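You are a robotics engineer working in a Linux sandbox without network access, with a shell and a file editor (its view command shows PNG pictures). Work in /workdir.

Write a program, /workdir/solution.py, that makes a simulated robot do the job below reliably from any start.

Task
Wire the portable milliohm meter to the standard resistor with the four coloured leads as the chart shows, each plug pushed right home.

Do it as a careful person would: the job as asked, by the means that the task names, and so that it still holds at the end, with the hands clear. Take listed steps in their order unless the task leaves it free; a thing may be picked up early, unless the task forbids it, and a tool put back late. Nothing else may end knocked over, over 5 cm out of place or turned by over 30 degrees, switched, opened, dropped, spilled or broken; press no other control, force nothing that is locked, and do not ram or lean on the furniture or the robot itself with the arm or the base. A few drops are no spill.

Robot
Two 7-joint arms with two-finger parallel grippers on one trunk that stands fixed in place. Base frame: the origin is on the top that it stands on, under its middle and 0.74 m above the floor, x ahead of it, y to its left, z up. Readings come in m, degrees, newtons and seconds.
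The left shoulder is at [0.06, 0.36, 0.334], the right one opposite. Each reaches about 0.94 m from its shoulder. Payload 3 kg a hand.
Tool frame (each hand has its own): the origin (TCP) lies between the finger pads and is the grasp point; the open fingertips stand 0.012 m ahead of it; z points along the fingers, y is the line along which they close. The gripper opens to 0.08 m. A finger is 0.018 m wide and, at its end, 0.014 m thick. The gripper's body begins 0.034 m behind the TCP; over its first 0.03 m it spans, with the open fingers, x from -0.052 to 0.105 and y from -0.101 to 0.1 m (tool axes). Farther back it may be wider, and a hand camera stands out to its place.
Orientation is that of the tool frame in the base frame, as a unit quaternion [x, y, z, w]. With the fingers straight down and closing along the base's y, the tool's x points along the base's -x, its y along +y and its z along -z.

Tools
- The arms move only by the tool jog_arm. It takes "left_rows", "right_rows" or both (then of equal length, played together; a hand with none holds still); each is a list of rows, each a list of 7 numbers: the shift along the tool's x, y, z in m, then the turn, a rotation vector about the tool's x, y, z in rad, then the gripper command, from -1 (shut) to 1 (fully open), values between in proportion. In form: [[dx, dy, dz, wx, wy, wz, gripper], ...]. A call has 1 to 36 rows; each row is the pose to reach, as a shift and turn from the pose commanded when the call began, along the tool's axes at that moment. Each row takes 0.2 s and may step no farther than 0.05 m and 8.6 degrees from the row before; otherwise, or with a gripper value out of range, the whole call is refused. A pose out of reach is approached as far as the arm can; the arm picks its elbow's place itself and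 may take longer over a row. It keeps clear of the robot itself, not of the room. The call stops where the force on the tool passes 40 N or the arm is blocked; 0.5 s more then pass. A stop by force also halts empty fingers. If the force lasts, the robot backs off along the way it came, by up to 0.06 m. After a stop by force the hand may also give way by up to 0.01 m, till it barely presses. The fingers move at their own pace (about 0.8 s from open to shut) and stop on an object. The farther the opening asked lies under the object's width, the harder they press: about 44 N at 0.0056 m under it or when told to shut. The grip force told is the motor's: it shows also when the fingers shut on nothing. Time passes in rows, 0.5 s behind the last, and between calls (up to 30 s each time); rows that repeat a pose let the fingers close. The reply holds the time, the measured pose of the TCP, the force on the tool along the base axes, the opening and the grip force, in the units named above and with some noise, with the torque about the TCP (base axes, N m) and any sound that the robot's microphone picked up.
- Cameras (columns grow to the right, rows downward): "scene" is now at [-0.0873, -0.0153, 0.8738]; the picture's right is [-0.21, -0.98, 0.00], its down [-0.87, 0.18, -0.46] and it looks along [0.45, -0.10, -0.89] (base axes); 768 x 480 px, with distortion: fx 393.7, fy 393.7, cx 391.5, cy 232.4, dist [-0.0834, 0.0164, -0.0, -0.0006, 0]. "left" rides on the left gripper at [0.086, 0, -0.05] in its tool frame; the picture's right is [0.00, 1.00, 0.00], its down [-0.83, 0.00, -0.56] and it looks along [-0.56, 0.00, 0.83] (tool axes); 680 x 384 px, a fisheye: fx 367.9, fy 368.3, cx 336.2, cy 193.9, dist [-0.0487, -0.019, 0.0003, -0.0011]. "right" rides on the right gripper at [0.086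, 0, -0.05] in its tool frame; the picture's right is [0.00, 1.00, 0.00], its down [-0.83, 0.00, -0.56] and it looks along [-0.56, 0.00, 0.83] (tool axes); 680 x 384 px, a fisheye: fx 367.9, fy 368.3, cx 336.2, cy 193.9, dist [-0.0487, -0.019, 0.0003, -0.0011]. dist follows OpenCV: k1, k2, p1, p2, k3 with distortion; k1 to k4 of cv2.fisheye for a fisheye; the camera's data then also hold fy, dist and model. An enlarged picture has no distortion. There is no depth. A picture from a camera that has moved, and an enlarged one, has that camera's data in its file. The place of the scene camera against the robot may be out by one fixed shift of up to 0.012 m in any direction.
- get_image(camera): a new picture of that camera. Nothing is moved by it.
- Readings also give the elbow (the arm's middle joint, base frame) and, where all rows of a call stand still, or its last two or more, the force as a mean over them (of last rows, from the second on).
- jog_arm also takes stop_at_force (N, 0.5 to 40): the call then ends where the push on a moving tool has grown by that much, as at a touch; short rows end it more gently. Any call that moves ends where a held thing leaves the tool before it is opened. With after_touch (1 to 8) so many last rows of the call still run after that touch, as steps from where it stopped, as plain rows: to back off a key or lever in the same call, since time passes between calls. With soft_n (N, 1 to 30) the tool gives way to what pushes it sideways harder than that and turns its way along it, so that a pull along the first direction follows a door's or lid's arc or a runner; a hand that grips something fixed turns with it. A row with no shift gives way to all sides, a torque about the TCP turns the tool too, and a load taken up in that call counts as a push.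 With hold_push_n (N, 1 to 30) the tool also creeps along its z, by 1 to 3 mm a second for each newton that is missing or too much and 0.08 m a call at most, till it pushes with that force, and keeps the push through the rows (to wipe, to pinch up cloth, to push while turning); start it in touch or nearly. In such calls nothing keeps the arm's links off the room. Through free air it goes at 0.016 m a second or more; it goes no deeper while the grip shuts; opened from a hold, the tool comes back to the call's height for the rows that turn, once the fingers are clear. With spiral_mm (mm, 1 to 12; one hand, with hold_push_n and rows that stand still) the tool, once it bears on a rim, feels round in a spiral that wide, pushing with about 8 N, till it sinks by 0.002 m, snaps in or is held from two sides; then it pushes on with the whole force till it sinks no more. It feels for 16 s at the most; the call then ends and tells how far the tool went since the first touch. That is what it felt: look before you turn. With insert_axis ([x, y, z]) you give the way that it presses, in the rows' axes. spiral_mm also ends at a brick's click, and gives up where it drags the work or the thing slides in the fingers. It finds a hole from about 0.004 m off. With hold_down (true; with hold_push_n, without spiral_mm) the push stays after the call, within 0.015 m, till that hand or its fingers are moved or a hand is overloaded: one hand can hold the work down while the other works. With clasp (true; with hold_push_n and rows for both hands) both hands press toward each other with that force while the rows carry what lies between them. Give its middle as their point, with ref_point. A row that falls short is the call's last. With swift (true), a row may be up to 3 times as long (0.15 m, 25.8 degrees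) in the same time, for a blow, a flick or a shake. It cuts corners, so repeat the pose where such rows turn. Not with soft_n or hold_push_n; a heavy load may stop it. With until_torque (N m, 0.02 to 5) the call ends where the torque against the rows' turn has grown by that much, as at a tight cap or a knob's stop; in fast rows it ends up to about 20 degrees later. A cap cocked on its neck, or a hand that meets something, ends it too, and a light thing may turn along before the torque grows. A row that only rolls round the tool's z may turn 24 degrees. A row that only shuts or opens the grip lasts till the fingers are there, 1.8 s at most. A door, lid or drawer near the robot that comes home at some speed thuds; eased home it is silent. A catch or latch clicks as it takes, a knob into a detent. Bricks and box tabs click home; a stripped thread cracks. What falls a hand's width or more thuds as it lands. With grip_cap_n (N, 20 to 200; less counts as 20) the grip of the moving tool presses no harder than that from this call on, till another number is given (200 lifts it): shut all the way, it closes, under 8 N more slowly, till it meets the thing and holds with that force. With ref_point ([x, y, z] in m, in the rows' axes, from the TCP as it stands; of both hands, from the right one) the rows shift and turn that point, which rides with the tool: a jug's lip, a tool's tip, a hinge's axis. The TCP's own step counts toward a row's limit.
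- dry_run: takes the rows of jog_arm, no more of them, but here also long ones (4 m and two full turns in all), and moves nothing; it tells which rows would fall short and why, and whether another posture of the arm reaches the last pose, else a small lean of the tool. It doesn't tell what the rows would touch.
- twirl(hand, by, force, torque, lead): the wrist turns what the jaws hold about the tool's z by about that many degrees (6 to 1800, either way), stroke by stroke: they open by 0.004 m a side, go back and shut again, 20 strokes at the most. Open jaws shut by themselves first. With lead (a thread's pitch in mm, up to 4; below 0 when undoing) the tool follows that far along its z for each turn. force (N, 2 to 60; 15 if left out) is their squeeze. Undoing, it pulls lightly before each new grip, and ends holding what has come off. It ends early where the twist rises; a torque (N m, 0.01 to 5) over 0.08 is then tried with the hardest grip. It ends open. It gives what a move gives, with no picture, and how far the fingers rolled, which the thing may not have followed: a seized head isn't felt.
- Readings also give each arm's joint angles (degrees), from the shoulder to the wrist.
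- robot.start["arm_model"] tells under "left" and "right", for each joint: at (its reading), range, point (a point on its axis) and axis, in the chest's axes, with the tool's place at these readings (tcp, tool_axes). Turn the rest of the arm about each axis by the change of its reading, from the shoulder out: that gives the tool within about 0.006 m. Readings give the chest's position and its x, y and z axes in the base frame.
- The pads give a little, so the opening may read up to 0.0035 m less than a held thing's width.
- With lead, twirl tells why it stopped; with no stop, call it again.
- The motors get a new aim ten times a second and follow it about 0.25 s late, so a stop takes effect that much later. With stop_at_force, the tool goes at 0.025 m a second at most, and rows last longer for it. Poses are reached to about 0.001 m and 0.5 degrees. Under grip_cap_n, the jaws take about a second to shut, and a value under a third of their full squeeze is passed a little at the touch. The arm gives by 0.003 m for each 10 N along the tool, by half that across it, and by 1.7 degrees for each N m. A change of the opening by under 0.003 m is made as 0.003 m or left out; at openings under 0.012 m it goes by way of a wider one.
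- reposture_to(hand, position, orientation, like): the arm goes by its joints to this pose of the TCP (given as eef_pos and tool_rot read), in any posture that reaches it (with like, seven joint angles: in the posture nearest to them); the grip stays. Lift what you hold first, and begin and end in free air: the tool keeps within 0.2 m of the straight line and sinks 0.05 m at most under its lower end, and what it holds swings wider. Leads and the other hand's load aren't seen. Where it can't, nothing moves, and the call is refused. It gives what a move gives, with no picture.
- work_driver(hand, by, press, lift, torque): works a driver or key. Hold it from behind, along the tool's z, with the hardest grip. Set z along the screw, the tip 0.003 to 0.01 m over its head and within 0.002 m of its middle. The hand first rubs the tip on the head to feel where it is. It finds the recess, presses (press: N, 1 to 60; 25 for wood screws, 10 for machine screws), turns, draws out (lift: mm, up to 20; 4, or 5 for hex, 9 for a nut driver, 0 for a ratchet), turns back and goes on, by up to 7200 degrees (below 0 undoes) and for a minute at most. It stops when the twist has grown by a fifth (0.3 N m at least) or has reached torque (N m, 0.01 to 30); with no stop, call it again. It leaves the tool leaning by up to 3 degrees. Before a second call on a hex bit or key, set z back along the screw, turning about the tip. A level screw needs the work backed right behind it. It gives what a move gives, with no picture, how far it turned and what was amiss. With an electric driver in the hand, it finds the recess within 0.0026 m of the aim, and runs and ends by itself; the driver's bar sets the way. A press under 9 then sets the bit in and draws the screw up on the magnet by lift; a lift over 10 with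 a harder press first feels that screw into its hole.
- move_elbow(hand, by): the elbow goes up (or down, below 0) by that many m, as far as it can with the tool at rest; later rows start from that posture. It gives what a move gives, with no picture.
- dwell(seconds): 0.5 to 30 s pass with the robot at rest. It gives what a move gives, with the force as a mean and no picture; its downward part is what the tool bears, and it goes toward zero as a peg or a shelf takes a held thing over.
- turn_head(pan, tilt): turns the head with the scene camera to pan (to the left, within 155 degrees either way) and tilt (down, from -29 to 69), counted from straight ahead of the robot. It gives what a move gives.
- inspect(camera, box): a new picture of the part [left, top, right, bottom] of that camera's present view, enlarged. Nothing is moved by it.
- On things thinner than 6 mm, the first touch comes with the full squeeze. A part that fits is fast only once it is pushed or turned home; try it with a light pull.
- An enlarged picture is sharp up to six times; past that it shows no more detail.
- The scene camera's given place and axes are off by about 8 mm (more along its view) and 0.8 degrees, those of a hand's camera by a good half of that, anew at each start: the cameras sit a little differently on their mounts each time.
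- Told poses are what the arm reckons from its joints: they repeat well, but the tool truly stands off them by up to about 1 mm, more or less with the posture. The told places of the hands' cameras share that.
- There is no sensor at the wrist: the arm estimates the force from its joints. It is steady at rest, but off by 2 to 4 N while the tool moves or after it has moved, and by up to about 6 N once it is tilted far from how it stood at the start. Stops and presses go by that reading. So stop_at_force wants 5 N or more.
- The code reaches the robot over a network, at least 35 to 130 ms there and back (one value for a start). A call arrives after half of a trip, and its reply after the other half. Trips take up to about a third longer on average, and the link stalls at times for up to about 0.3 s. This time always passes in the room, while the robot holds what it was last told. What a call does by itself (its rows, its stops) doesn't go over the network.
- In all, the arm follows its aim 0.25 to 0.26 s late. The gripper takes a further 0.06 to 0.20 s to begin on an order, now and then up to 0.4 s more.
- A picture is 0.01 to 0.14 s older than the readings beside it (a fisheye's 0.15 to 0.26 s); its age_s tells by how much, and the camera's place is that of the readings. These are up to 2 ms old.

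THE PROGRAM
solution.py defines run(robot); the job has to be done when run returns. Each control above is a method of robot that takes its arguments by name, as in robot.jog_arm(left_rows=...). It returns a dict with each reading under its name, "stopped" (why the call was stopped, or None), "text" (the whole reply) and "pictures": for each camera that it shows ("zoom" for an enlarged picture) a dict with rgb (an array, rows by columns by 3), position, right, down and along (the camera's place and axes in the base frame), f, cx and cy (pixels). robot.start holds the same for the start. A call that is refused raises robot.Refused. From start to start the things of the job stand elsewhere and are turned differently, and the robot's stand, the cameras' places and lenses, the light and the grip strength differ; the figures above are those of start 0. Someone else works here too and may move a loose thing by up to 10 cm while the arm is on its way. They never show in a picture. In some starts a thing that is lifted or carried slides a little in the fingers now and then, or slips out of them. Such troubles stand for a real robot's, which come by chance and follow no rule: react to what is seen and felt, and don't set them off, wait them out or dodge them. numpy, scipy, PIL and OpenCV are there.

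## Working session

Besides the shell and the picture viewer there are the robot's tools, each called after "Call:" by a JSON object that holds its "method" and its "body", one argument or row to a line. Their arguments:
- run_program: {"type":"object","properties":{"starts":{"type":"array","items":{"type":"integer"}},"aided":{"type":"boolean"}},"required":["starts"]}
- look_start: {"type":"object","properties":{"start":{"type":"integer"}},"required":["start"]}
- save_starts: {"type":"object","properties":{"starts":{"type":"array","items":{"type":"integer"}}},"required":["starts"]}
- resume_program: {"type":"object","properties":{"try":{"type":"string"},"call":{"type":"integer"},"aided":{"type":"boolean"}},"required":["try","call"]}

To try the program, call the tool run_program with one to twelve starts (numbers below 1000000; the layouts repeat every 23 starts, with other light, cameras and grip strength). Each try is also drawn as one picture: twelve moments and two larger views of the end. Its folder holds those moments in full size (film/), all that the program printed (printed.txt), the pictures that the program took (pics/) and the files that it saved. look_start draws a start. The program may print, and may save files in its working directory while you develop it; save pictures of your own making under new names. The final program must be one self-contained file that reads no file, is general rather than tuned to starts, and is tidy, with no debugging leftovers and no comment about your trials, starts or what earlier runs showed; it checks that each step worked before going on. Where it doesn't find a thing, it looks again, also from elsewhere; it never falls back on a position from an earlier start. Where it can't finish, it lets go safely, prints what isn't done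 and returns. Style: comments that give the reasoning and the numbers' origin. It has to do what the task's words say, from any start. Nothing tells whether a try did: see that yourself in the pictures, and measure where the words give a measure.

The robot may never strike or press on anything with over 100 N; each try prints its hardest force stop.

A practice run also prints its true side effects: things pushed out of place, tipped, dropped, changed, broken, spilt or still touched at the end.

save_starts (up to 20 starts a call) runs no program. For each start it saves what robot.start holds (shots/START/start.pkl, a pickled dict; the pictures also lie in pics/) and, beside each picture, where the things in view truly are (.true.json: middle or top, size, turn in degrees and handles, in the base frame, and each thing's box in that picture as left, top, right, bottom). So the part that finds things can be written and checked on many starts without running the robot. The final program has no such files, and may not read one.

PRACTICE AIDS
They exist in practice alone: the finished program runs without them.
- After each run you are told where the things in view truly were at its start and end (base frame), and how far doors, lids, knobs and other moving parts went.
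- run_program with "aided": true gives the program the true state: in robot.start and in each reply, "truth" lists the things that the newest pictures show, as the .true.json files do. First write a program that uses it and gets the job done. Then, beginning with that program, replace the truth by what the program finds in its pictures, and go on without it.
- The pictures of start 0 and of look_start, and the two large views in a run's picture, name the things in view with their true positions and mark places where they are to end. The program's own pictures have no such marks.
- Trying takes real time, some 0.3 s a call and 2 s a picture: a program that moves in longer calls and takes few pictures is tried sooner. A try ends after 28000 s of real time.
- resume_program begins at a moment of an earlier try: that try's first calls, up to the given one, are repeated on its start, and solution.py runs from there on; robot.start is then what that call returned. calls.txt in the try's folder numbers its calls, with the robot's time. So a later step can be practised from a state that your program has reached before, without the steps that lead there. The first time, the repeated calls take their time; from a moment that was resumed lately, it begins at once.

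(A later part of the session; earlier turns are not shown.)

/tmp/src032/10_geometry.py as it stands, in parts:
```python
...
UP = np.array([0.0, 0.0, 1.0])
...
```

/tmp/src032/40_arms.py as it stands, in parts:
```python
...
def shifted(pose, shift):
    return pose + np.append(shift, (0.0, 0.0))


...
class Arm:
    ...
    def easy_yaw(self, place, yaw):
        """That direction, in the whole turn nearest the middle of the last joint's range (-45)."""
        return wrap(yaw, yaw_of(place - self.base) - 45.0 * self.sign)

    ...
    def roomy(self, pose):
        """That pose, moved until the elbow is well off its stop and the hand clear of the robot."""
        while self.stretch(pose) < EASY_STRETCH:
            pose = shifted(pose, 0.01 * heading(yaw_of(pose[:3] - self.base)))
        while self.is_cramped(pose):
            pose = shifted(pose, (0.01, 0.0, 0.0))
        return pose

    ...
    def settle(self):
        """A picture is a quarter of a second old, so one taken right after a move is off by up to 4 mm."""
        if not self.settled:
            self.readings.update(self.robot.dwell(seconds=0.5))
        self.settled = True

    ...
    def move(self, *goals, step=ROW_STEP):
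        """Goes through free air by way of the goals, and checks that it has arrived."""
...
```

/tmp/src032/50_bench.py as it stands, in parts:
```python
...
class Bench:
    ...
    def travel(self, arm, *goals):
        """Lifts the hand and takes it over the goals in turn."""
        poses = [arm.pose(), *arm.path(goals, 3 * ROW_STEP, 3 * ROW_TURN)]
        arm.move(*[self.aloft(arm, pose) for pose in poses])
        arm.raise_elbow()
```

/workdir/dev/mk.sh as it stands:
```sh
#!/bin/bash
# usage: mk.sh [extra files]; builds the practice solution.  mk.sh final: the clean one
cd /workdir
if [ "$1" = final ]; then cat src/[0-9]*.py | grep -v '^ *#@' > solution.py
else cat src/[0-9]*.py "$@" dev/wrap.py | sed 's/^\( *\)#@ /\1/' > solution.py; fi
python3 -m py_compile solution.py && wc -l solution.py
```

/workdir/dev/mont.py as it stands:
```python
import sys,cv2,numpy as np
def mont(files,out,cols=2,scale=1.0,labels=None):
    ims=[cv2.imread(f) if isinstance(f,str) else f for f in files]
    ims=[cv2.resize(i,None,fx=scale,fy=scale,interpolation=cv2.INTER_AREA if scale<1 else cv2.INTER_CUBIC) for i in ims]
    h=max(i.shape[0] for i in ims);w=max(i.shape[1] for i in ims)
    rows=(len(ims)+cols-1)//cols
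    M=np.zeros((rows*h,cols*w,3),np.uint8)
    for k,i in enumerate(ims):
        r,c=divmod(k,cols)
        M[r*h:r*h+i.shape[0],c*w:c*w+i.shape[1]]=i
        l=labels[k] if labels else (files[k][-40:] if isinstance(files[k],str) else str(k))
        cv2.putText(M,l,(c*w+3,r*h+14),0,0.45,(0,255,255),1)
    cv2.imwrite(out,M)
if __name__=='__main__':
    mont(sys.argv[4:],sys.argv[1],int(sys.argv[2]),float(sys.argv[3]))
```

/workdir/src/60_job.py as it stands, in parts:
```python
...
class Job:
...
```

Call:
{"method": "run_program", "body": {
  "starts": [5,7,19,21,28,30,42,44,51,53,65,67],
  "aided": true
}}

```text
start 5: the program ran to its end; ended at 316 s after 192 calls; force stops 0; side effects: none; picture: runs/033_start5/film.png
truly, at the start (base frame, m): yellow test lead middle [0.235, 0.277, 0.003]; yellow banana plug middle [0.093, 0.215, 0.006], turned -59.0 degrees; yellow banana plug middle [0.114, 0.18, 0.006], turned -59.0 degrees; red test lead middle [0.41, 0.195, 0.003]; red banana plug middle [0.28, 0.254, 0.006], turned -84.0 degrees; red banana plug middle [0.284, 0.214, 0.006], turned -84.0 degrees; black test lead middle [0.331, -0.59, 0.003]; black banana plug middle [0.178, -0.561, 0.006], turned -93.0 degrees; black banana plug middle [0.176, -0.601, 0.006], turned -93.0 degrees; green test lead middle [0.41, -0.679, 0.003]; green banana plug middle [0.262, -0.634, 0.006], turned -99.0 degrees; green banana plug middle [0.255, -0.673, 0.006], turned -99.0 degrees; wiring chart middle [0.591, -0.157, 0.133], turned -89.0 degrees; standard resistor middle [0.267, -0.31, 0.04], turned -90.0 degrees; four-wire kit board middle [0.322, -0.19, 0.006], turned -90.0 degrees; portable milliohm meter middle [0.267, -0.1, 0.04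], turned -90.0 degrees
truly, at the end (base frame, m): yellow test lead middle [0.235, 0.277, 0.003]; yellow banana plug middle [0.093, 0.215, 0.006], turned -59.0 degrees; yellow banana plug middle [0.114, 0.18, 0.006], turned -59.0 degrees; red test lead middle [0.41, 0.195, 0.003]; red banana plug middle [0.28, 0.254, 0.006], turned -84.0 degrees; red banana plug middle [0.284, 0.214, 0.006], turned -84.0 degrees; black test lead middle [0.226, -0.248, 0.089]; black banana plug middle [0.297, -0.35, 0.075], turned 90.0 degrees; black banana plug middle [0.232, -0.167, 0.075], turned 90.0 degrees; green test lead middle [0.41, -0.678, 0.003]; green banana plug middle [0.262, -0.634, 0.006], turned -99.0 degrees; green banana plug middle [0.255, -0.673, 0.006], turned -99.0 degrees
truly, parts that move: tumble drum turns from 0 (shut) to 360 (open) degrees: 0 at the start, 0 to 0 on the way, 0 at the end

start 7: the program ran to its end; ended at 338 s after 221 calls; force stops 0; side effects: none; picture: runs/033_start7/film.png
truly, at the start (base frame, m): yellow test lead middle [0.407, 0.351, 0.003]; yellow banana plug middle [0.26, 0.3, 0.006], turned -63.0 degrees; yellow banana plug middle [0.278, 0.264, 0.006], turned -63.0 degrees; red test lead middle [0.236, 0.225, 0.003]; red banana plug middle [0.081, 0.229, 0.006], turned -84.0 degrees; red banana plug middle [0.085, 0.189, 0.006], turned -84.0 degrees; black test lead middle [0.246, -0.664, 0.003]; black banana plug middle [0.14, -0.554, 0.006], turned -124.0 degrees; black banana plug middle [0.107, -0.59, 0.006], turned -117.0 degrees; green test lead middle [0.293, -0.642, 0.004]; green banana plug middle [0.143, -0.636, 0.006], turned -78.0 degrees; green banana plug middle [0.139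, -0.681, 0.006], turned -87.0 degrees; wiring chart middle [0.589, -0.15, 0.133], turned -90.0 degrees; notebook middle [0.585, 0.255, 0.007], turned 2.0 degrees; portable milliohm meter middle [0.267, -0.1, 0.04], turned -90.0 degrees; four-wire kit board middle [0.322, -0.19, 0.006], turned -90.0 degrees
truly, at the end (base frame, m): yellow test lead middle [0.407, 0.351, 0.003]; yellow banana plug middle [0.26, 0.3, 0.006], turned -63.0 degrees; yellow banana plug middle [0.278, 0.264, 0.006], turned -63.0 degrees; red test lead middle [0.236, 0.225, 0.003]; red banana plug middle [0.081, 0.229, 0.006], turned -84.0 degrees; red banana plug middle [0.085, 0.189, 0.006], turned -84.0 degrees; black test lead middle [0.215, -0.242, 0.101]; black banana plug middle [0.297, -0.35, 0.075], turned 89.0 degrees; black banana plug middle [0.232, -0.167, 0.075], turned -89.0 degrees; green test lead middle [0.3, -0.627, 0.003]; green banana plug middle [0.162, -0.625, 0.006], turned -67.0 degrees; green banana plug middle [0.14, -0.68, 0.006], turned -81.0 degrees
truly, parts that move: tumble drum turns from 0 (shut) to 360 (open) degrees: 0 at the start, 0 to 0 on the way, 0 at the end

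start 19: the program ran to its end; ended at 484 s after 282 calls; force stops 0; side effects: none; picture: runs/033_start19/film.png
truly, at the start (base frame, m): yellow test lead middle [0.235, 0.134, 0.003]; yellow banana plug middle [0.111, 0.227, 0.006], turned -119.0 degrees; yellow banana plug middle [0.091, 0.192, 0.006], turned -119.0 degrees; red test lead middle [0.42, 0.209, 0.003]; red banana plug middle [0.312, 0.252, 0.006], turned -129.0 degrees; red banana plug middle [0.287, 0.221, 0.006], turned -128.0 degrees; black test lead middle [0.24, -0.647, 0.003]; black banana plug middle [0.107, -0.592, 0.006], turned -123.0 degrees; black banana plug middle [0.085, -0.626, 0.006], turned -123.0 degrees; green test lead middle [0.35, -0.762, 0.003]; green banana plug middle [0.227, -0.669, 0.006], turned -120.0 degrees; green banana plug middle [0.207, -0.704, 0.006], turned -120.0 degrees; standard resistor middle [0.267, -0.31, 0.04], turned -90.0 degrees; wiring chart middle [0.589, -0.15, 0.133], turned -90.0 degrees; four-wire kit board middle [0.322, -0.19, 0.006], turned -90.0 degrees; portable milliohm meter middle [0.267, -0.1, 0.04], turned -90.0 degrees
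truly, at the end (base frame, m): yellow test lead middle [0.235, 0.134, 0.003]; yellow banana plug middle [0.111, 0.227, 0.006], turned -119.0 degrees; yellow banana plug middle [0.091, 0.192, 0.006], turned -119.0 degrees; red test lead middle [0.42, 0.209, 0.003]; red banana plug middle [0.312, 0.252, 0.006], turned -129.0 degrees; red banana plug middle [0.287, 0.221, 0.006], turned -128.0 degrees; black test lead middle [0.284, -0.244, 0.103]; black banana plug middle [0.297, -0.35, 0.075], turned 91.0 degrees; black banana plug middle [0.232, -0.167, 0.075], turned -90.0 degrees; green test lead middle [0.352, -0.761, 0.003]; green banana plug middle [0.229, -0.669, 0.006], turned -115.0 degrees; green banana plug middle [0.207, -0.704, 0.006], turned -120.0 degrees
truly, parts that move: tumble drum turns from 0 (shut) to 360 (open) degrees: 0 at the start, 0 to 0 on the way, 0 at the end

start 21: the program ran to its end; ended at 1014 s after 739 calls; force stops 0; side effects: none; picture: runs/033_start21/film.png
truly, at the start (base frame, m): yellow test lead middle [0.251, 0.188, 0.003]; yellow banana plug middle [0.106, 0.241, 0.006], turned -103.0 degrees; yellow banana plug middle [0.097, 0.202, 0.006], turned -103.0 degrees; red test lead middle [0.328, 0.291, 0.003]; red banana plug middle [0.184, 0.234, 0.007], turned -61.0 degrees; red banana plug middle [0.202, 0.199, 0.006], turned -61.0 degrees; black test lead middle [0.346, -0.614, 0.003]; black banana plug middle [0.204, -0.547, 0.006], turned -104.0 degrees; black banana plug middle [0.195, -0.588, 0.006], turned -106.0 degrees; green test lead middle [0.219, -0.59, 0.003]; green banana plug middle [0.068, -0.629, 0.006], turned -68.0 degrees; green banana plug middle [0.084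, -0.666, 0.006], turned -68.0 degrees; wiring chart middle [0.589, -0.15, 0.133], turned -90.0 degrees; portable milliohm meter middle [0.267, -0.1, 0.04], turned -90.0 degrees; four-wire kit board middle [0.322, -0.19, 0.006], turned -90.0 degrees; notebook middle [0.585, 0.255, 0.007], turned 2.0 degrees
truly, at the end (base frame, m): yellow test lead middle [0.251, 0.188, 0.003]; yellow banana plug middle [0.106, 0.241, 0.006], turned -103.0 degrees; yellow banana plug middle [0.097, 0.202, 0.006], turned -103.0 degrees; red test lead middle [0.328, 0.291, 0.003]; red banana plug middle [0.184, 0.234, 0.007], turned -61.0 degrees; red banana plug middle [0.202, 0.199, 0.006], turned -61.0 degrees; black test lead middle [0.285, -0.3, 0.095]; black banana plug middle [0.232, -0.167, 0.075], turned 0.0 degrees; black banana plug middle [0.297, -0.35, 0.075], turned 91.0 degrees; green test lead middle [0.233, -0.634, 0.003]; green banana plug middle [0.079, -0.631, 0.006], turned -86.0 degrees; green banana plug middle [0.083, -0.66, 0.006], turned -82.0 degrees
truly, parts that move: tumble drum turns from 0 (shut) to 360 (open) degrees: 0 at the start, 0 to 0 on the way, 0 at the end

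start 28: the program ran to its end; ended at 304 s after 192 calls; force stops 0; side effects: kelvin black lead is still touched; picture: runs/033_start28/film.png
truly, at the start (base frame, m): yellow test lead middle [0.235, 0.277, 0.003]; yellow banana plug middle [0.093, 0.215, 0.006], turned -59.0 degrees; yellow banana plug middle [0.114, 0.18, 0.006], turned -59.0 degrees; red test lead middle [0.41, 0.195, 0.003]; red banana plug middle [0.28, 0.254, 0.006], turned -84.0 degrees; red banana plug middle [0.284, 0.214, 0.006], turned -84.0 degrees; black test lead middle [0.331, -0.59, 0.003]; black banana plug middle [0.178, -0.561, 0.006], turned -93.0 degrees; black banana plug middle [0.176, -0.601, 0.006], turned -93.0 degrees; green test lead middle [0.41, -0.679, 0.003]; green banana plug middle [0.262, -0.634, 0.006], turned -99.0 degrees; green banana plug middle [0.255, -0.673, 0.006], turned -99.0 degrees; wiring chart middle [0.591, -0.157, 0.133], turned -89.0 degrees; portable milliohm meter middle [0.267, -0.1, 0.04], turned -90.0 degrees; four-wire kit board middle [0.322, -0.19, 0.006], turned -90.0 degrees
truly, at the end (base frame, m): yellow test lead middle [0.235, 0.277, 0.003]; yellow banana plug middle [0.093, 0.215, 0.006], turned -59.0 degrees; yellow banana plug middle [0.114, 0.18, 0.006], turned -59.0 degrees; red test lead middle [0.41, 0.195, 0.003]; red banana plug middle [0.28, 0.254, 0.006], turned -84.0 degrees; red banana plug middle [0.284, 0.214, 0.006], turned -84.0 degrees; black test lead middle [0.197, -0.292, 0.143]; black banana plug middle [0.297, -0.35, 0.075], turned 89.0 degrees; black banana plug middle [0.232, -0.167, 0.075], turned -179.0 degrees; green test lead middle [0.41, -0.678, 0.003]; green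 banana plug middle [0.262, -0.634, 0.006], turned -99.0 degrees; green banana plug middle [0.255, -0.673, 0.006], turned -99.0 degrees
truly, parts that move: tumble drum turns from 0 (shut) to 360 (open) degrees: 0 at the start, 0 to 0 on the way, 0 at the end

start 30: the program ran to its end; ended at 306 s after 192 calls; force stops 0; side effects: none; picture: runs/033_start30/film.png
truly, at the start (base frame, m): yellow test lead middle [0.407, 0.351, 0.003]; yellow banana plug middle [0.26, 0.3, 0.006], turned -63.0 degrees; yellow banana plug middle [0.278, 0.264, 0.006], turned -63.0 degrees; red test lead middle [0.236, 0.225, 0.003]; red banana plug middle [0.081, 0.229, 0.006], turned -84.0 degrees; red banana plug middle [0.085, 0.189, 0.006], turned -84.0 degrees; black test lead middle [0.246, -0.664, 0.003]; black banana plug middle [0.14, -0.554, 0.006], turned -124.0 degrees; black banana plug middle [0.107, -0.59, 0.006], turned -117.0 degrees; green test lead middle [0.293, -0.642, 0.004]; green banana plug middle [0.143, -0.636, 0.006], turned -78.0 degrees; green banana plug middle [0.139, -0.681, 0.006], turned -87.0 degrees; wiring chart middle [0.589, -0.15, 0.133], turned -90.0 degrees; portable milliohm meter middle [0.267, -0.1, 0.04], turned -90.0 degrees; four-wire kit board middle [0.322, -0.19, 0.006], turned -90.0 degrees; notebook middle [0.585, 0.255, 0.007], turned 2.0 degrees
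truly, at the end (base frame, m): yellow test lead middle [0.407, 0.351, 0.003]; yellow banana plug middle [0.26, 0.3, 0.006], turned -63.0 degrees; yellow banana plug middle [0.278, 0.264, 0.006], turned -63.0 degrees; red test lead middle [0.236, 0.225, 0.003]; red banana plug middle [0.081, 0.229, 0.006], turned -84.0 degrees; red banana plug middle [0.085, 0.189, 0.006], turned -84.0 degrees; black test lead middle [0.215, -0.243, 0.1]; black banana plug middle [0.297, -0.35, 0.075], turned 89.0 degrees; black banana plug middle [0.232, -0.167, 0.075], turned -90.0 degrees; green test lead middle [0.3, -0.626, 0.003]; green banana plug middle [0.161, -0.619, 0.006], turned -68.0 degrees; green banana plug middle [0.14, -0.68, 0.006], turned -80.0 degrees
truly, parts that move: tumble drum turns from 0 (shut) to 360 (open) degrees: 0 at the start, 0 to 0 on the way, 0 at the end

start 42: the program ran to its end; ended at 355 s after 221 calls; force stops 0; side effects: none; picture: runs/033_start42/film.png
truly, at the start (base frame, m): yellow test lead middle [0.235, 0.134, 0.003]; yellow banana plug middle [0.111, 0.227, 0.006], turned -119.0 degrees; yellow banana plug middle [0.091, 0.192, 0.006], turned -119.0 degrees; red test lead middle [0.42, 0.209, 0.003]; red banana plug middle [0.312, 0.252, 0.006], turned -129.0 degrees; red banana plug middle [0.287, 0.221, 0.006], turned -128.0 degrees; black test lead middle [0.24, -0.647, 0.003]; black banana plug middle [0.107, -0.592, 0.006], turned -123.0 degrees; black banana plug middle [0.085, -0.626, 0.006], turned -123.0 degrees; green test lead middle [0.35, -0.762, 0.003]; green banana plug middle [0.227, -0.669, 0.006], turned -120.0 degrees; green banana plug middle [0.207, -0.704, 0.006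], turned -120.0 degrees; wiring chart middle [0.589, -0.15, 0.133], turned -90.0 degrees; portable milliohm meter middle [0.267, -0.1, 0.04], turned -90.0 degrees; notebook middle [0.585, 0.255, 0.007], turned 2.0 degrees; four-wire kit board middle [0.322, -0.19, 0.006], turned -90.0 degrees
truly, at the end (base frame, m): yellow test lead middle [0.235, 0.134, 0.003]; yellow banana plug middle [0.111, 0.227, 0.006], turned -119.0 degrees; yellow banana plug middle [0.091, 0.192, 0.006], turned -119.0 degrees; red test lead middle [0.42, 0.209, 0.003]; red banana plug middle [0.312, 0.252, 0.006], turned -129.0 degrees; red banana plug middle [0.287, 0.221, 0.006], turned -128.0 degrees; black test lead middle [0.286, -0.284, 0.089]; black banana plug middle [0.297, -0.35, 0.075], turned 91.0 degrees; black banana plug middle [0.232, -0.167, 0.075], turned -179.0 degrees; green test lead middle [0.35, -0.762, 0.003]; green banana plug middle [0.227, -0.669, 0.006], turned -120.0 degrees; green banana plug middle [0.207, -0.704, 0.006], turned -120.0 degrees
truly, parts that move: tumble drum turns from 0 (shut) to 360 (open) degrees: 0 at the start, 0 to 0 on the way, 0 at the end

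start 44: the program ran to its end; ended at 324 s after 198 calls; force stops 0; side effects: none; picture: runs/033_start44/film.png
truly, at the start (base frame, m): yellow test lead middle [0.251, 0.188, 0.003]; yellow banana plug middle [0.106, 0.241, 0.006], turned -103.0 degrees; yellow banana plug middle [0.097, 0.202, 0.006], turned -103.0 degrees; red test lead middle [0.328, 0.291, 0.003]; red banana plug middle [0.184, 0.234, 0.007], turned -61.0 degrees; red banana plug middle [0.202, 0.199, 0.006], turned -61.0 degrees; black test lead middle [0.346, -0.614, 0.003]; black banana plug middle [0.204, -0.547, 0.006], turned -104.0 degrees; black banana plug middle [0.195, -0.588, 0.006], turned -106.0 degrees; green test lead middle [0.219, -0.59, 0.003]; green banana plug middle [0.068, -0.629, 0.006], turned -68.0 degrees; green banana plug middle [0.084, -0.666, 0.006], turned -68.0 degrees; wiring chart middle [0.589, -0.15, 0.133], turned -90.0 degrees; portable milliohm meter middle [0.267, -0.1, 0.04], turned -90.0 degrees; four-wire kit board middle [0.322, -0.19, 0.006], turned -90.0 degrees
truly, at the end (base frame, m): yellow test lead middle [0.251, 0.188, 0.003]; yellow banana plug middle [0.106, 0.241, 0.006], turned -103.0 degrees; yellow banana plug middle [0.097, 0.202, 0.006], turned -103.0 degrees; red test lead middle [0.328, 0.291, 0.003]; red banana plug middle [0.184, 0.234, 0.007], turned -61.0 degrees; red banana plug middle [0.202, 0.199, 0.006], turned -61.0 degrees; black test lead middle [0.216, -0.243, 0.101]; black banana plug middle [0.297, -0.35, 0.075], turned 89.0 degrees; black banana plug middle [0.232, -0.167, 0.075], turned -90.0 degrees; green test lead middle [0.328, -0.443, 0.019]; green banana plug middle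 [0.252, -0.572, 0.006], turned -45.0 degrees; green banana plug middle [0.29, -0.593, 0.006], turned -4.0 degrees
truly, parts that move: tumble drum turns from 0 (shut) to 360 (open) degrees: 0 at the start, 0 to 0 on the way, 0 at the end

start 51: the program ran to its end; ended at 304 s after 191 calls; force stops 0; side effects: kelvin black lead is still touched; picture: runs/033_start51/film.png
truly, at the start (base frame, m): yellow test lead middle [0.235, 0.277, 0.003]; yellow banana plug middle [0.093, 0.215, 0.006], turned -59.0 degrees; yellow banana plug middle [0.114, 0.18, 0.006], turned -59.0 degrees; red test lead middle [0.41, 0.195, 0.003]; red banana plug middle [0.28, 0.254, 0.006], turned -84.0 degrees; red banana plug middle [0.284, 0.214, 0.006], turned -84.0 degrees; black test lead middle [0.331, -0.59, 0.003]; black banana plug middle [0.178, -0.561, 0.006], turned -93.0 degrees; black banana plug middle [0.176, -0.601, 0.006], turned -93.0 degrees; green test lead middle [0.41, -0.679, 0.003]; green banana plug middle [0.262, -0.634, 0.006], turned -99.0 degrees; green banana plug middle [0.255, -0.673, 0.006], turned -99.0 degrees; wiring chart middle [0.591, -0.157, 0.133], turned -89.0 degrees; standard resistor middle [0.267, -0.31, 0.04], turned -90.0 degrees; four-wire kit board middle [0.322, -0.19, 0.006], turned -90.0 degrees; notebook middle [0.585, 0.255, 0.007], turned 2.0 degrees
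truly, at the end (base frame, m): yellow test lead middle [0.235, 0.277, 0.003]; yellow banana plug middle [0.093, 0.215, 0.006], turned -59.0 degrees; yellow banana plug middle [0.114, 0.18, 0.006], turned -59.0 degrees; red test lead middle [0.41, 0.195, 0.003]; red banana plug middle [0.28, 0.254, 0.006], turned -84.0 degrees; red banana plug middle [0.284, 0.214, 0.006], turned -84.0 degrees; black test lead middle [0.196, -0.291, 0.142]; black banana plug middle [0.297, -0.35, 0.075], turned 89.0 degrees; black banana plug middle [0.232, -0.167, 0.075], turned -179.0 degrees; green test lead middle [0.41, -0.679, 0.003]; green banana plug middle [0.262, -0.634, 0.006], turned -99.0 degrees; green banana plug middle [0.255, -0.673, 0.006], turned -99.0 degrees
truly, parts that move: tumble drum turns from 0 (shut) to 360 (open) degrees: 0 at the start, 0 to 0 on the way, 0 at the end

start 53: the program ran to its end; ended at 344 s after 222 calls; force stops 0; side effects: none; picture: runs/033_start53/film.png
truly, at the start (base frame, m): yellow test lead middle [0.407, 0.351, 0.003]; yellow banana plug middle [0.26, 0.3, 0.006], turned -63.0 degrees; yellow banana plug middle [0.278, 0.264, 0.006], turned -63.0 degrees; red test lead middle [0.236, 0.225, 0.003]; red banana plug middle [0.081, 0.229, 0.006], turned -84.0 degrees; red banana plug middle [0.085, 0.189, 0.006], turned -84.0 degrees; black test lead middle [0.246, -0.664, 0.003]; black banana plug middle [0.14, -0.554, 0.006], turned -124.0 degrees; black banana plug middle [0.107, -0.59, 0.006], turned -117.0 degrees; green test lead middle [0.293, -0.642, 0.004]; green banana plug middle [0.143, -0.636, 0.006], turned -78.0 degrees; green banana plug middle [0.139, -0.681, 0.006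], turned -87.0 degrees; wiring chart middle [0.589, -0.15, 0.133], turned -90.0 degrees
truly, at the end (base frame, m): yellow test lead middle [0.407, 0.351, 0.003]; yellow banana plug middle [0.26, 0.3, 0.006], turned -63.0 degrees; yellow banana plug middle [0.278, 0.264, 0.006], turned -63.0 degrees; red test lead middle [0.236, 0.225, 0.003]; red banana plug middle [0.081, 0.229, 0.006], turned -84.0 degrees; red banana plug middle [0.085, 0.189, 0.006], turned -84.0 degrees; black test lead middle [0.216, -0.243, 0.1]; black banana plug middle [0.297, -0.35, 0.075], turned 89.0 degrees; black banana plug middle [0.232, -0.167, 0.075], turned -90.0 degrees; green test lead middle [0.301, -0.622, 0.003]; green banana plug middle [0.164, -0.607, 0.006], turned -69.0 degrees; green banana plug middle [0.14, -0.68, 0.006], turned -79.0 degrees
truly, parts that move: tumble drum turns from 0 (shut) to 360 (open) degrees: 0 at the start, 0 to 0 on the way, 0 at the end

start 65: the program ran to its end; ended at 530 s after 324 calls; force stops 0; side effects: none; picture: runs/033_start65/film.png
truly, at the start (base frame, m): yellow test lead middle [0.235, 0.134, 0.003]; yellow banana plug middle [0.111, 0.227, 0.006], turned -119.0 degrees; yellow banana plug middle [0.091, 0.192, 0.006], turned -119.0 degrees; red test lead middle [0.42, 0.209, 0.003]; red banana plug middle [0.312, 0.252, 0.006], turned -129.0 degrees; red banana plug middle [0.287, 0.221, 0.006], turned -129.0 degrees; black test lead middle [0.24, -0.647, 0.003]; black banana plug middle [0.107, -0.592, 0.006], turned -123.0 degrees; black banana plug middle [0.085, -0.626, 0.006], turned -123.0 degrees; green test lead middle [0.35, -0.762, 0.003]; green banana plug middle [0.227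, -0.669, 0.006], turned -120.0 degrees; green banana plug middle [0.207, -0.704, 0.006], turned -120.0 degrees; wiring chart middle [0.589, -0.15, 0.133], turned -90.0 degrees; portable milliohm meter middle [0.267, -0.1, 0.04], turned -90.0 degrees; four-wire kit board middle [0.322, -0.19, 0.006], turned -90.0 degrees
truly, at the end (base frame, m): yellow test lead middle [0.235, 0.134, 0.003]; yellow banana plug middle [0.111, 0.227, 0.006], turned -119.0 degrees; yellow banana plug middle [0.091, 0.192, 0.006], turned -119.0 degrees; red test lead middle [0.42, 0.209, 0.003]; red banana plug middle [0.312, 0.252, 0.006], turned -129.0 degrees; red banana plug middle [0.287, 0.221, 0.006], turned -129.0 degrees; black test lead middle [0.285, -0.243, 0.102]; black banana plug middle [0.297, -0.35, 0.075], turned 91.0 degrees; black banana plug middle [0.232, -0.167, 0.075], turned -90.0 degrees; green test lead middle [0.35, -0.765, 0.003]; green banana plug middle [0.227, -0.669, 0.006], turned -120.0 degrees; green banana plug middle [0.209, -0.705, 0.006], turned -119.0 degrees
truly, parts that move: tumble drum turns from 0 (shut) to 360 (open) degrees: 0 at the start, 0 to 0 on the way, 0 at the end; drum hatch turns from 0 (shut) to 110 (open) degrees: 0 at the start, 0 to 0 on the way, 0 at the end

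start 67: the program ran to its end; ended at 316 s after 193 calls; force stops 0; side effects: kelvin black lead is still touched; picture: runs/033_start67/film.png
truly, at the start (base frame, m): yellow test lead middle [0.251, 0.188, 0.003]; yellow banana plug middle [0.106, 0.241, 0.006], turned -103.0 degrees; yellow banana plug middle [0.097, 0.202, 0.006], turned -103.0 degrees; red test lead middle [0.328, 0.291, 0.003]; red banana plug middle [0.184, 0.234, 0.007], turned -61.0 degrees; red banana plug middle [0.202, 0.199, 0.006], turned -61.0 degrees; black test lead middle [0.346, -0.614, 0.003]; black banana plug middle [0.204, -0.547, 0.006], turned -104.0 degrees; black banana plug middle [0.195, -0.588, 0.006], turned -106.0 degrees; green test lead middle [0.219, -0.59, 0.003]; green banana plug middle [0.068, -0.629, 0.006], turned -68.0 degrees; green banana plug middle [0.084, -0.666, 0.006], turned -68.0 degrees; wiring chart middle [0.589, -0.15, 0.133], turned -90.0 degrees; portable milliohm meter middle [0.267, -0.1, 0.04], turned -90.0 degrees; four-wire kit board middle [0.322, -0.19, 0.006], turned -90.0 degrees
truly, at the end (base frame, m): yellow test lead middle [0.251, 0.188, 0.003]; yellow banana plug middle [0.106, 0.241, 0.006], turned -103.0 degrees; yellow banana plug middle [0.097, 0.202, 0.006], turned -103.0 degrees; red test lead middle [0.328, 0.291, 0.003]; red banana plug middle [0.184, 0.234, 0.007], turned -61.0 degrees; red banana plug middle [0.202, 0.199, 0.006], turned -61.0 degrees; black test lead middle [0.195, -0.291, 0.143]; black banana plug middle [0.297, -0.35, 0.075], turned 89.0 degrees; black banana plug middle [0.232, -0.167, 0.075], turned -179.0 degrees; green test lead middle [0.253, -0.6, 0.013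]; green banana plug middle [0.1, -0.619, 0.006], turned 31.0 degrees; green banana plug middle [0.11, -0.65, 0.006], turned 52.0 degrees
truly, parts that move: tumble drum turns from 0 (shut) to 360 (open) degrees: 0 at the start, 0 to 0 on the way, 0 at the end
```

```bash
cd /workdir; for d in runs/033_start*; do echo $d; grep -E "^DRAPE|^Setb" $d/printed.txt | sed 's/, / /g' | cut -c1-170; done; fs=""; for s in 5 7 19 28 42 44; do fs="$fs $(ls runs/033_start$s/x*scene_carry_second.png | sort -t x -k2 -n | tail -4)"; done; python3 dev/mont.py /tmp/m.png 4 0.5 $fs;  python3 -c "
import cv2; print(cv2.imread('/tmp/m.png').shape)"
```

```text
runs/033_start19
DRAPE 0 [42 -138 114] [[95 -168 85] [5 -37 120] [-28 -46 161] [17 -256 148]]
DRAPE 1 [13 -138 113] [[30 -250 106] [-42 -38 140] [-45 -38 126] [12 -255 145]]
DRAPE 2 [42 -140 112] [[99 -169 82] [-3 -41 117] [-32 -46 158] [17 -257 147]]
DRAPE 3 [14 -139 112] [[30 -250 106] [-42 -39 139] [-45 -39 125] [13 -256 146]]
runs/033_start21
Setback: something is in the way at the black lead
Setback: the black plug is not where it was seen
Setback: something is in the way at the black lead
Setback: something is in the way at the black lead
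DRAPE 0 [-65 -156 94] [[-36 -67 135] [-67 -62 149] [-118 -185 38] [30 -250 106]]
DRAPE 1 [14 -187 101] [[68 -259 74] [-39 -66 152] [-59 -76 150] [5 -285 94]]
DRAPE 2 [5 -191 104] [[56 -269 80] [-37 -65 153] [-59 -75 152] [-1 -289 93]]
DRAPE 3 [6 -192 104] [[56 -270 80] [-38 -66 152] [-59 -76 151] [-1 -290 93]]
runs/033_start28
DRAPE 0 [-73 -141 90] [[30 -250 106] [-80 -41 128] [-144 -137 35] [30 -250 106]]
DRAPE 1 [-72 -142 88] [[30 -250 106] [-76 -42 128] [-144 -139 32] [30 -250 106]]
DRAPE 2 [-76 -187 149] [[30 -250 106] [-35 -67 138] [-91 -89 141] [-122 -252 169]]
DRAPE 3 [-74 -187 147] [[30 -250 106] [-34 -68 135] [-77 -72 149] [-122 -250 174]]
runs/033_start30
DRAPE 0 [-58 -155 97] [[30 -250 106] [-35 -67 134] [-99 -140 33] [30 -250 106]]
DRAPE 1 [-56 -143 118] [[30 -250 106] [-35 -66 154] [-99 -115 145] [10 -243 129]]
DRAPE 2 [-52 -142 108] [[30 -250 106] [-35 -66 154] [-86 -99 152] [30 -250 106]]
DRAPE 3 [-51 -140 104] [[30 -250 106] [-35 -67 153] [-88 -96 147] [30 -250 106]]
runs/033_start42
DRAPE 0 [15 -183 99] [[87 -191 76] [-38 -66 134] [-54 -87 151] [3 -275 100]]
DRAPE 1 [19 -172 87] [[89 -181 62] [-37 -67 135] [-54 -85 145] [6 -274 102]]
DRAPE 2 [22 -207 98] [[88 -267 62] [-37 -67 134] [-48 -80 151] [10 -290 99]]
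DRAPE 3 [18 -182 95] [[91 -198 73] [-38 -66 134] [-54 -80 147] [-1 -274 104]]
runs/033_start44
DRAPE 0 [-59 -154 99] [[29 -249 106] [-36 -66 137] [-79 -92 149] [29 -249 106]]
DRAPE 1 [-45 -138 112] [[29 -249 106] [-39 -66 155] [-92 -98 141] [29 -249 106]]
DRAPE 2 [-54 -141 109] [[29 -249 106] [-37 -67 136] [-88 -96 154] [29 -249 106]]
DRAPE 3 [-53 -139 105] [[29 -249 106] [-39 -66 156] [-91 -96 149] [29 -249 106]]
runs/033_start5
DRAPE 0 [-54 -147 106] [[30 -250 106] [-35 -68 134] [-101 -101 134] [-12 -237 124]]
DRAPE 1 [-51 -146 104] [[30 -250 106] [-35 -67 134] [-101 -98 129] [-13 -237 125]]
DRAPE 2 [-48 -147 106] [[30 -250 106] [-35 -68 134] [-100 -96 126] [-22 -237 125]]
DRAPE 3 [-45 -149 107] [[30 -250 106] [-36 -68 134] [-100 -94 124] [-27 -238 128]]
runs/033_start51
DRAPE 0 [-71 -139 91] [[30 -249 106] [-75 -41 130] [-142 -133 35] [30 -249 106]]
DRAPE 1 [-70 -140 89] [[30 -249 106] [-71 -41 130] [-142 -135 32] [30 -249 106]]
DRAPE 2 [-76 -185 149] [[30 -249 106] [-41 -63 161] [-88 -86 142] [-122 -250 169]]
DRAPE 3 [-74 -186 148] [[30 -249 106] [-33 -68 136] [-74 -70 150] [-124 -249 174]]
runs/033_start53
Setback: the right arm stopped in row 5 (right hand): the held thing left the tool; the commanded pose is now the measured one
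DRAPE 0 [-57 -155 98] [[30 -250 106] [-35 -67 135] [-98 -140 33] [30 -250 106]]
DRAPE 1 [-53 -142 117] [[30 -250 106] [-35 -66 153] [-96 -107 147] [15 -244 129]]
DRAPE 2 [-52 -142 108] [[30 -250 106] [-35 -68 153] [-86 -101 152] [30 -250 106]]
DRAPE 3 [-51 -141 105] [[30 -250 106] [-35 -67 154] [-88 -97 149] [30 -250 106]]
runs/033_start65
Setback: the black plug does not come to lie where it can be taken
DRAPE 0 [43 -136 114] [[99 -161 82] [6 -36 120] [-28 -46 160] [17 -253 145]]
DRAPE 1 [13 -138 111] [[30 -250 106] [-41 -39 139] [-44 -40 125] [13 -252 142]]
DRAPE 2 [44 -139 111] [[104 -163 79] [1 -44 112] [-31 -46 156] [18 -254 144]]
DRAPE 3 [14 -138 112] [[30 -250 106] [-40 -38 139] [-43 -38 125] [14 -254 142]]
runs/033_start67
DRAPE 0 [-72 -138 92] [[29 -250 106] [-76 -40 134] [-142 -130 37] [29 -250 106]]
DRAPE 1 [-71 -140 90] [[29 -250 106] [-61 -43 149] [-139 -119 41] [-28 -231 107]]
DRAPE 2 [-78 -185 150] [[29 -250 106] [-39 -66 158] [-93 -90 142] [-121 -252 166]]
DRAPE 3 [-76 -186 149] [[29 -250 106] [-35 -68 136] [-80 -72 150] [-125 -249 176]]
runs/033_start7
Setback: the right arm stopped in row 4 (right hand): the held thing left the tool; the commanded pose is now the measured one
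DRAPE 0 [-57 -143 124] [[30 -250 106] [-35 -67 151] [-96 -108 160] [15 -244 129]]
DRAPE 1 [-40 -136 112] [[30 -250 106] [-35 -67 155] [-89 -92 141] [30 -250 106]]
DRAPE 2 [-53 -141 109] [[30 -250 106] [-36 -67 155] [-90 -94 152] [30 -250 106]]
DRAPE 3 [-52 -140 106] [[30 -250 106] [-36 -67 154] [-90 -93 149] [30 -250 106]]
(1440, 1536, 3)
```

View /tmp/m.png

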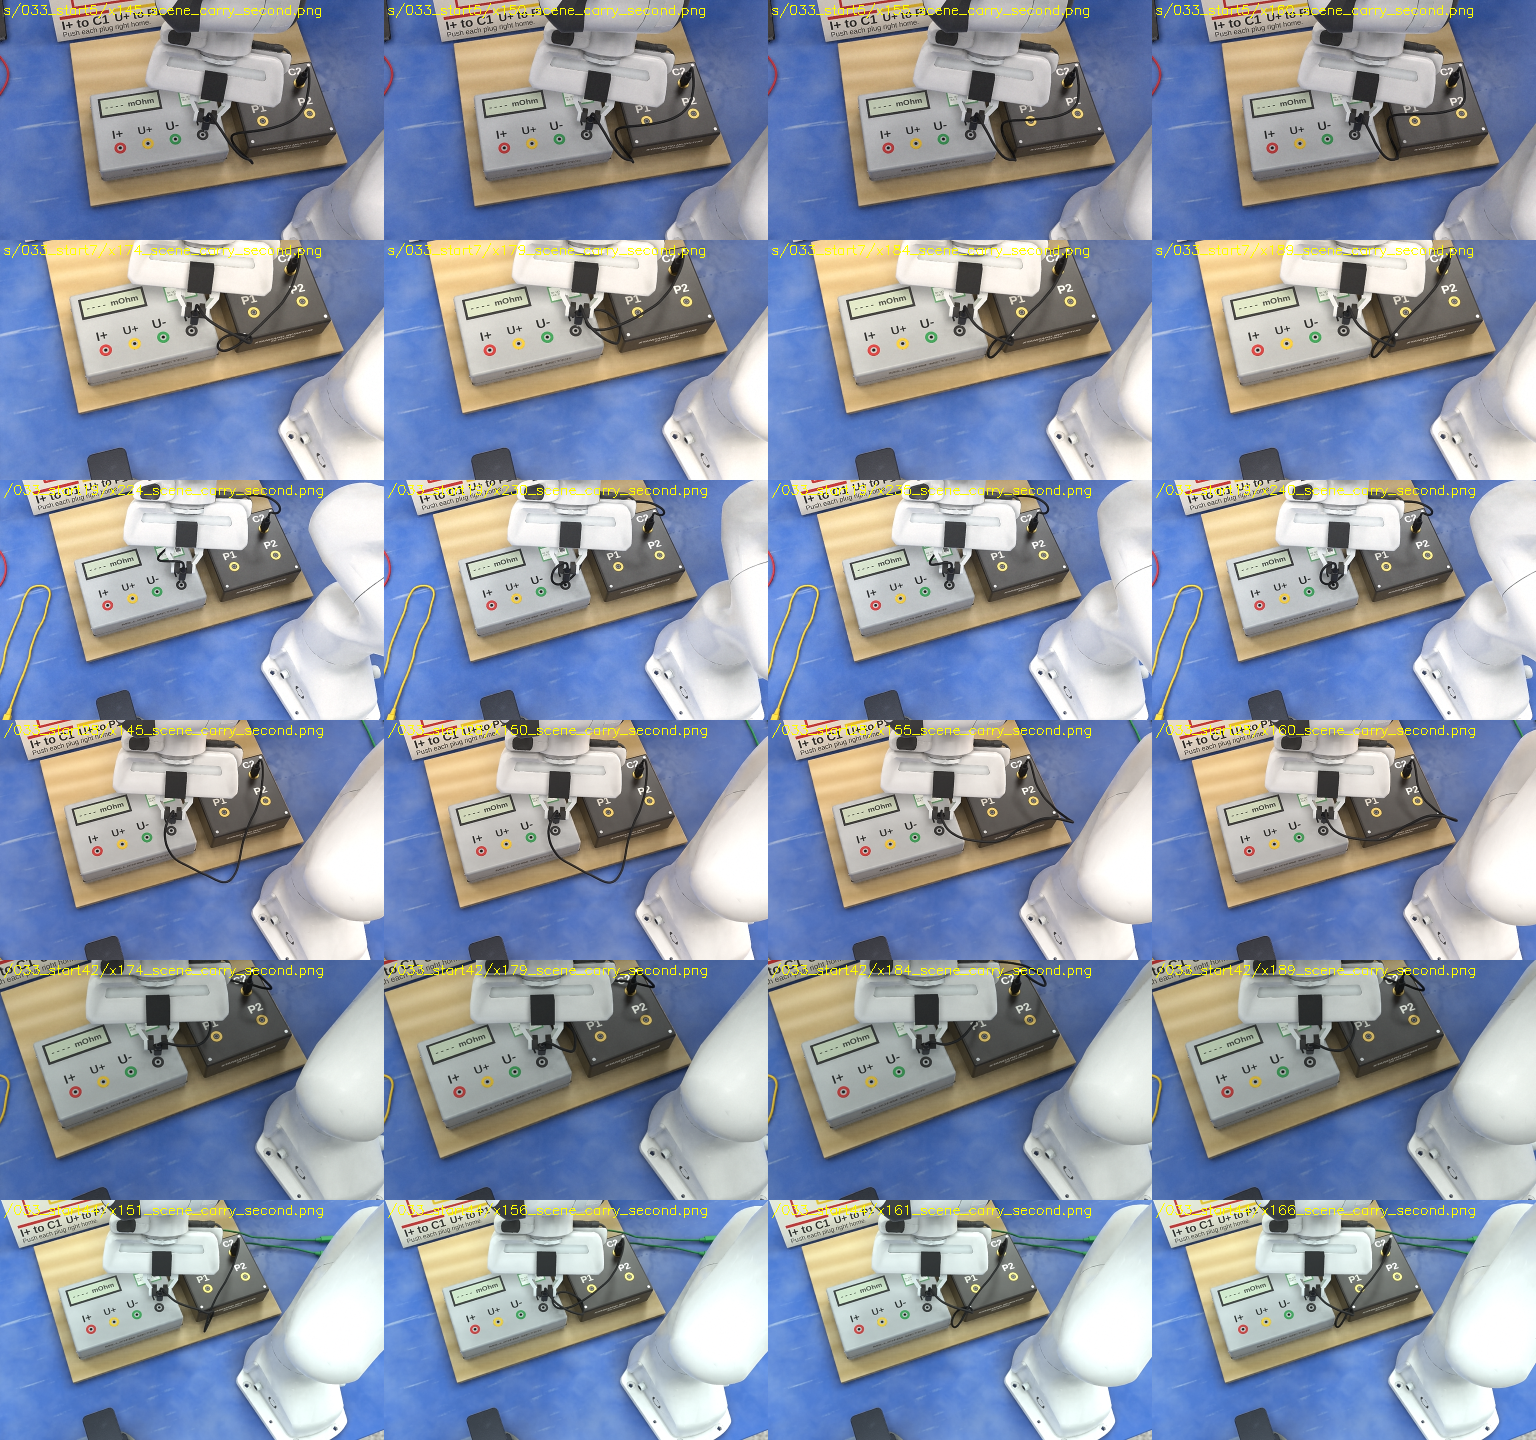

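```bash
cd /workdir; cat > /tmp/exp2.py <<'E'

ORDER = ("green", "yellow", "black")
VARIANTS = [
 [(-0.02,0.06,0.19,-40)],
 [(-0.117,-0.09,0.35,-40),(-0.10,0.03,0.18,-40)],
 [(0.17,-0.21,0.33,-40),(0.17,-0.14,0.21,-40)],
 [(0.20,-0.22,0.30,-40),(0.14,0.0,0.14,-40),(0.05,0.02,0.16,-40)],
 [(0.07,-0.10,0.33,-40),(0.07,-0.06,0.15,-40)],
]
old_second = Job.carry_second
def carry_second(self, arm, socket, twin, end):
    if NOW[0] != 'black': return old_second(self, arm, socket, twin, end)
    yaw = arm.easy_yaw(socket, 180.0); k = self.bench.kit
    first = int(arm.lens['f'] * 10) % len(VARIANTS)
    for i in np.roll(np.arange(len(VARIANTS)), first):
        self.bench.travel(arm, np.array([twin[0] + 0.05, twin[1], 0.39, yaw, -40.0]))
        poses = [arm.roomy(np.array([k[0]+x, k[1]+y, z, yaw, t])) for x, y, z, t in VARIANTS[i]]
        arm.move(*poses, end)
        arm.move(shifted(end, -0.048*UP), step=0.012)
        arm.settle()
        arm.robot.inspect(camera='scene', box=[290, 150, 560, 330])
        for t in SPY.truth or []:
            if t['name'].startswith('black test'):
                print('DRAPE', i, (1000*(np.array(t['centre'])-[k[0],k[1],0])).round().astype(int).tolist(), (1000*(np.array(t['corners'])-[k[0],k[1],0])).round().astype(int).tolist())
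Job.carry_second = carry_second
E
bash dev/mk.sh /tmp/exp2.py
```

```text
1620 solution.py
```

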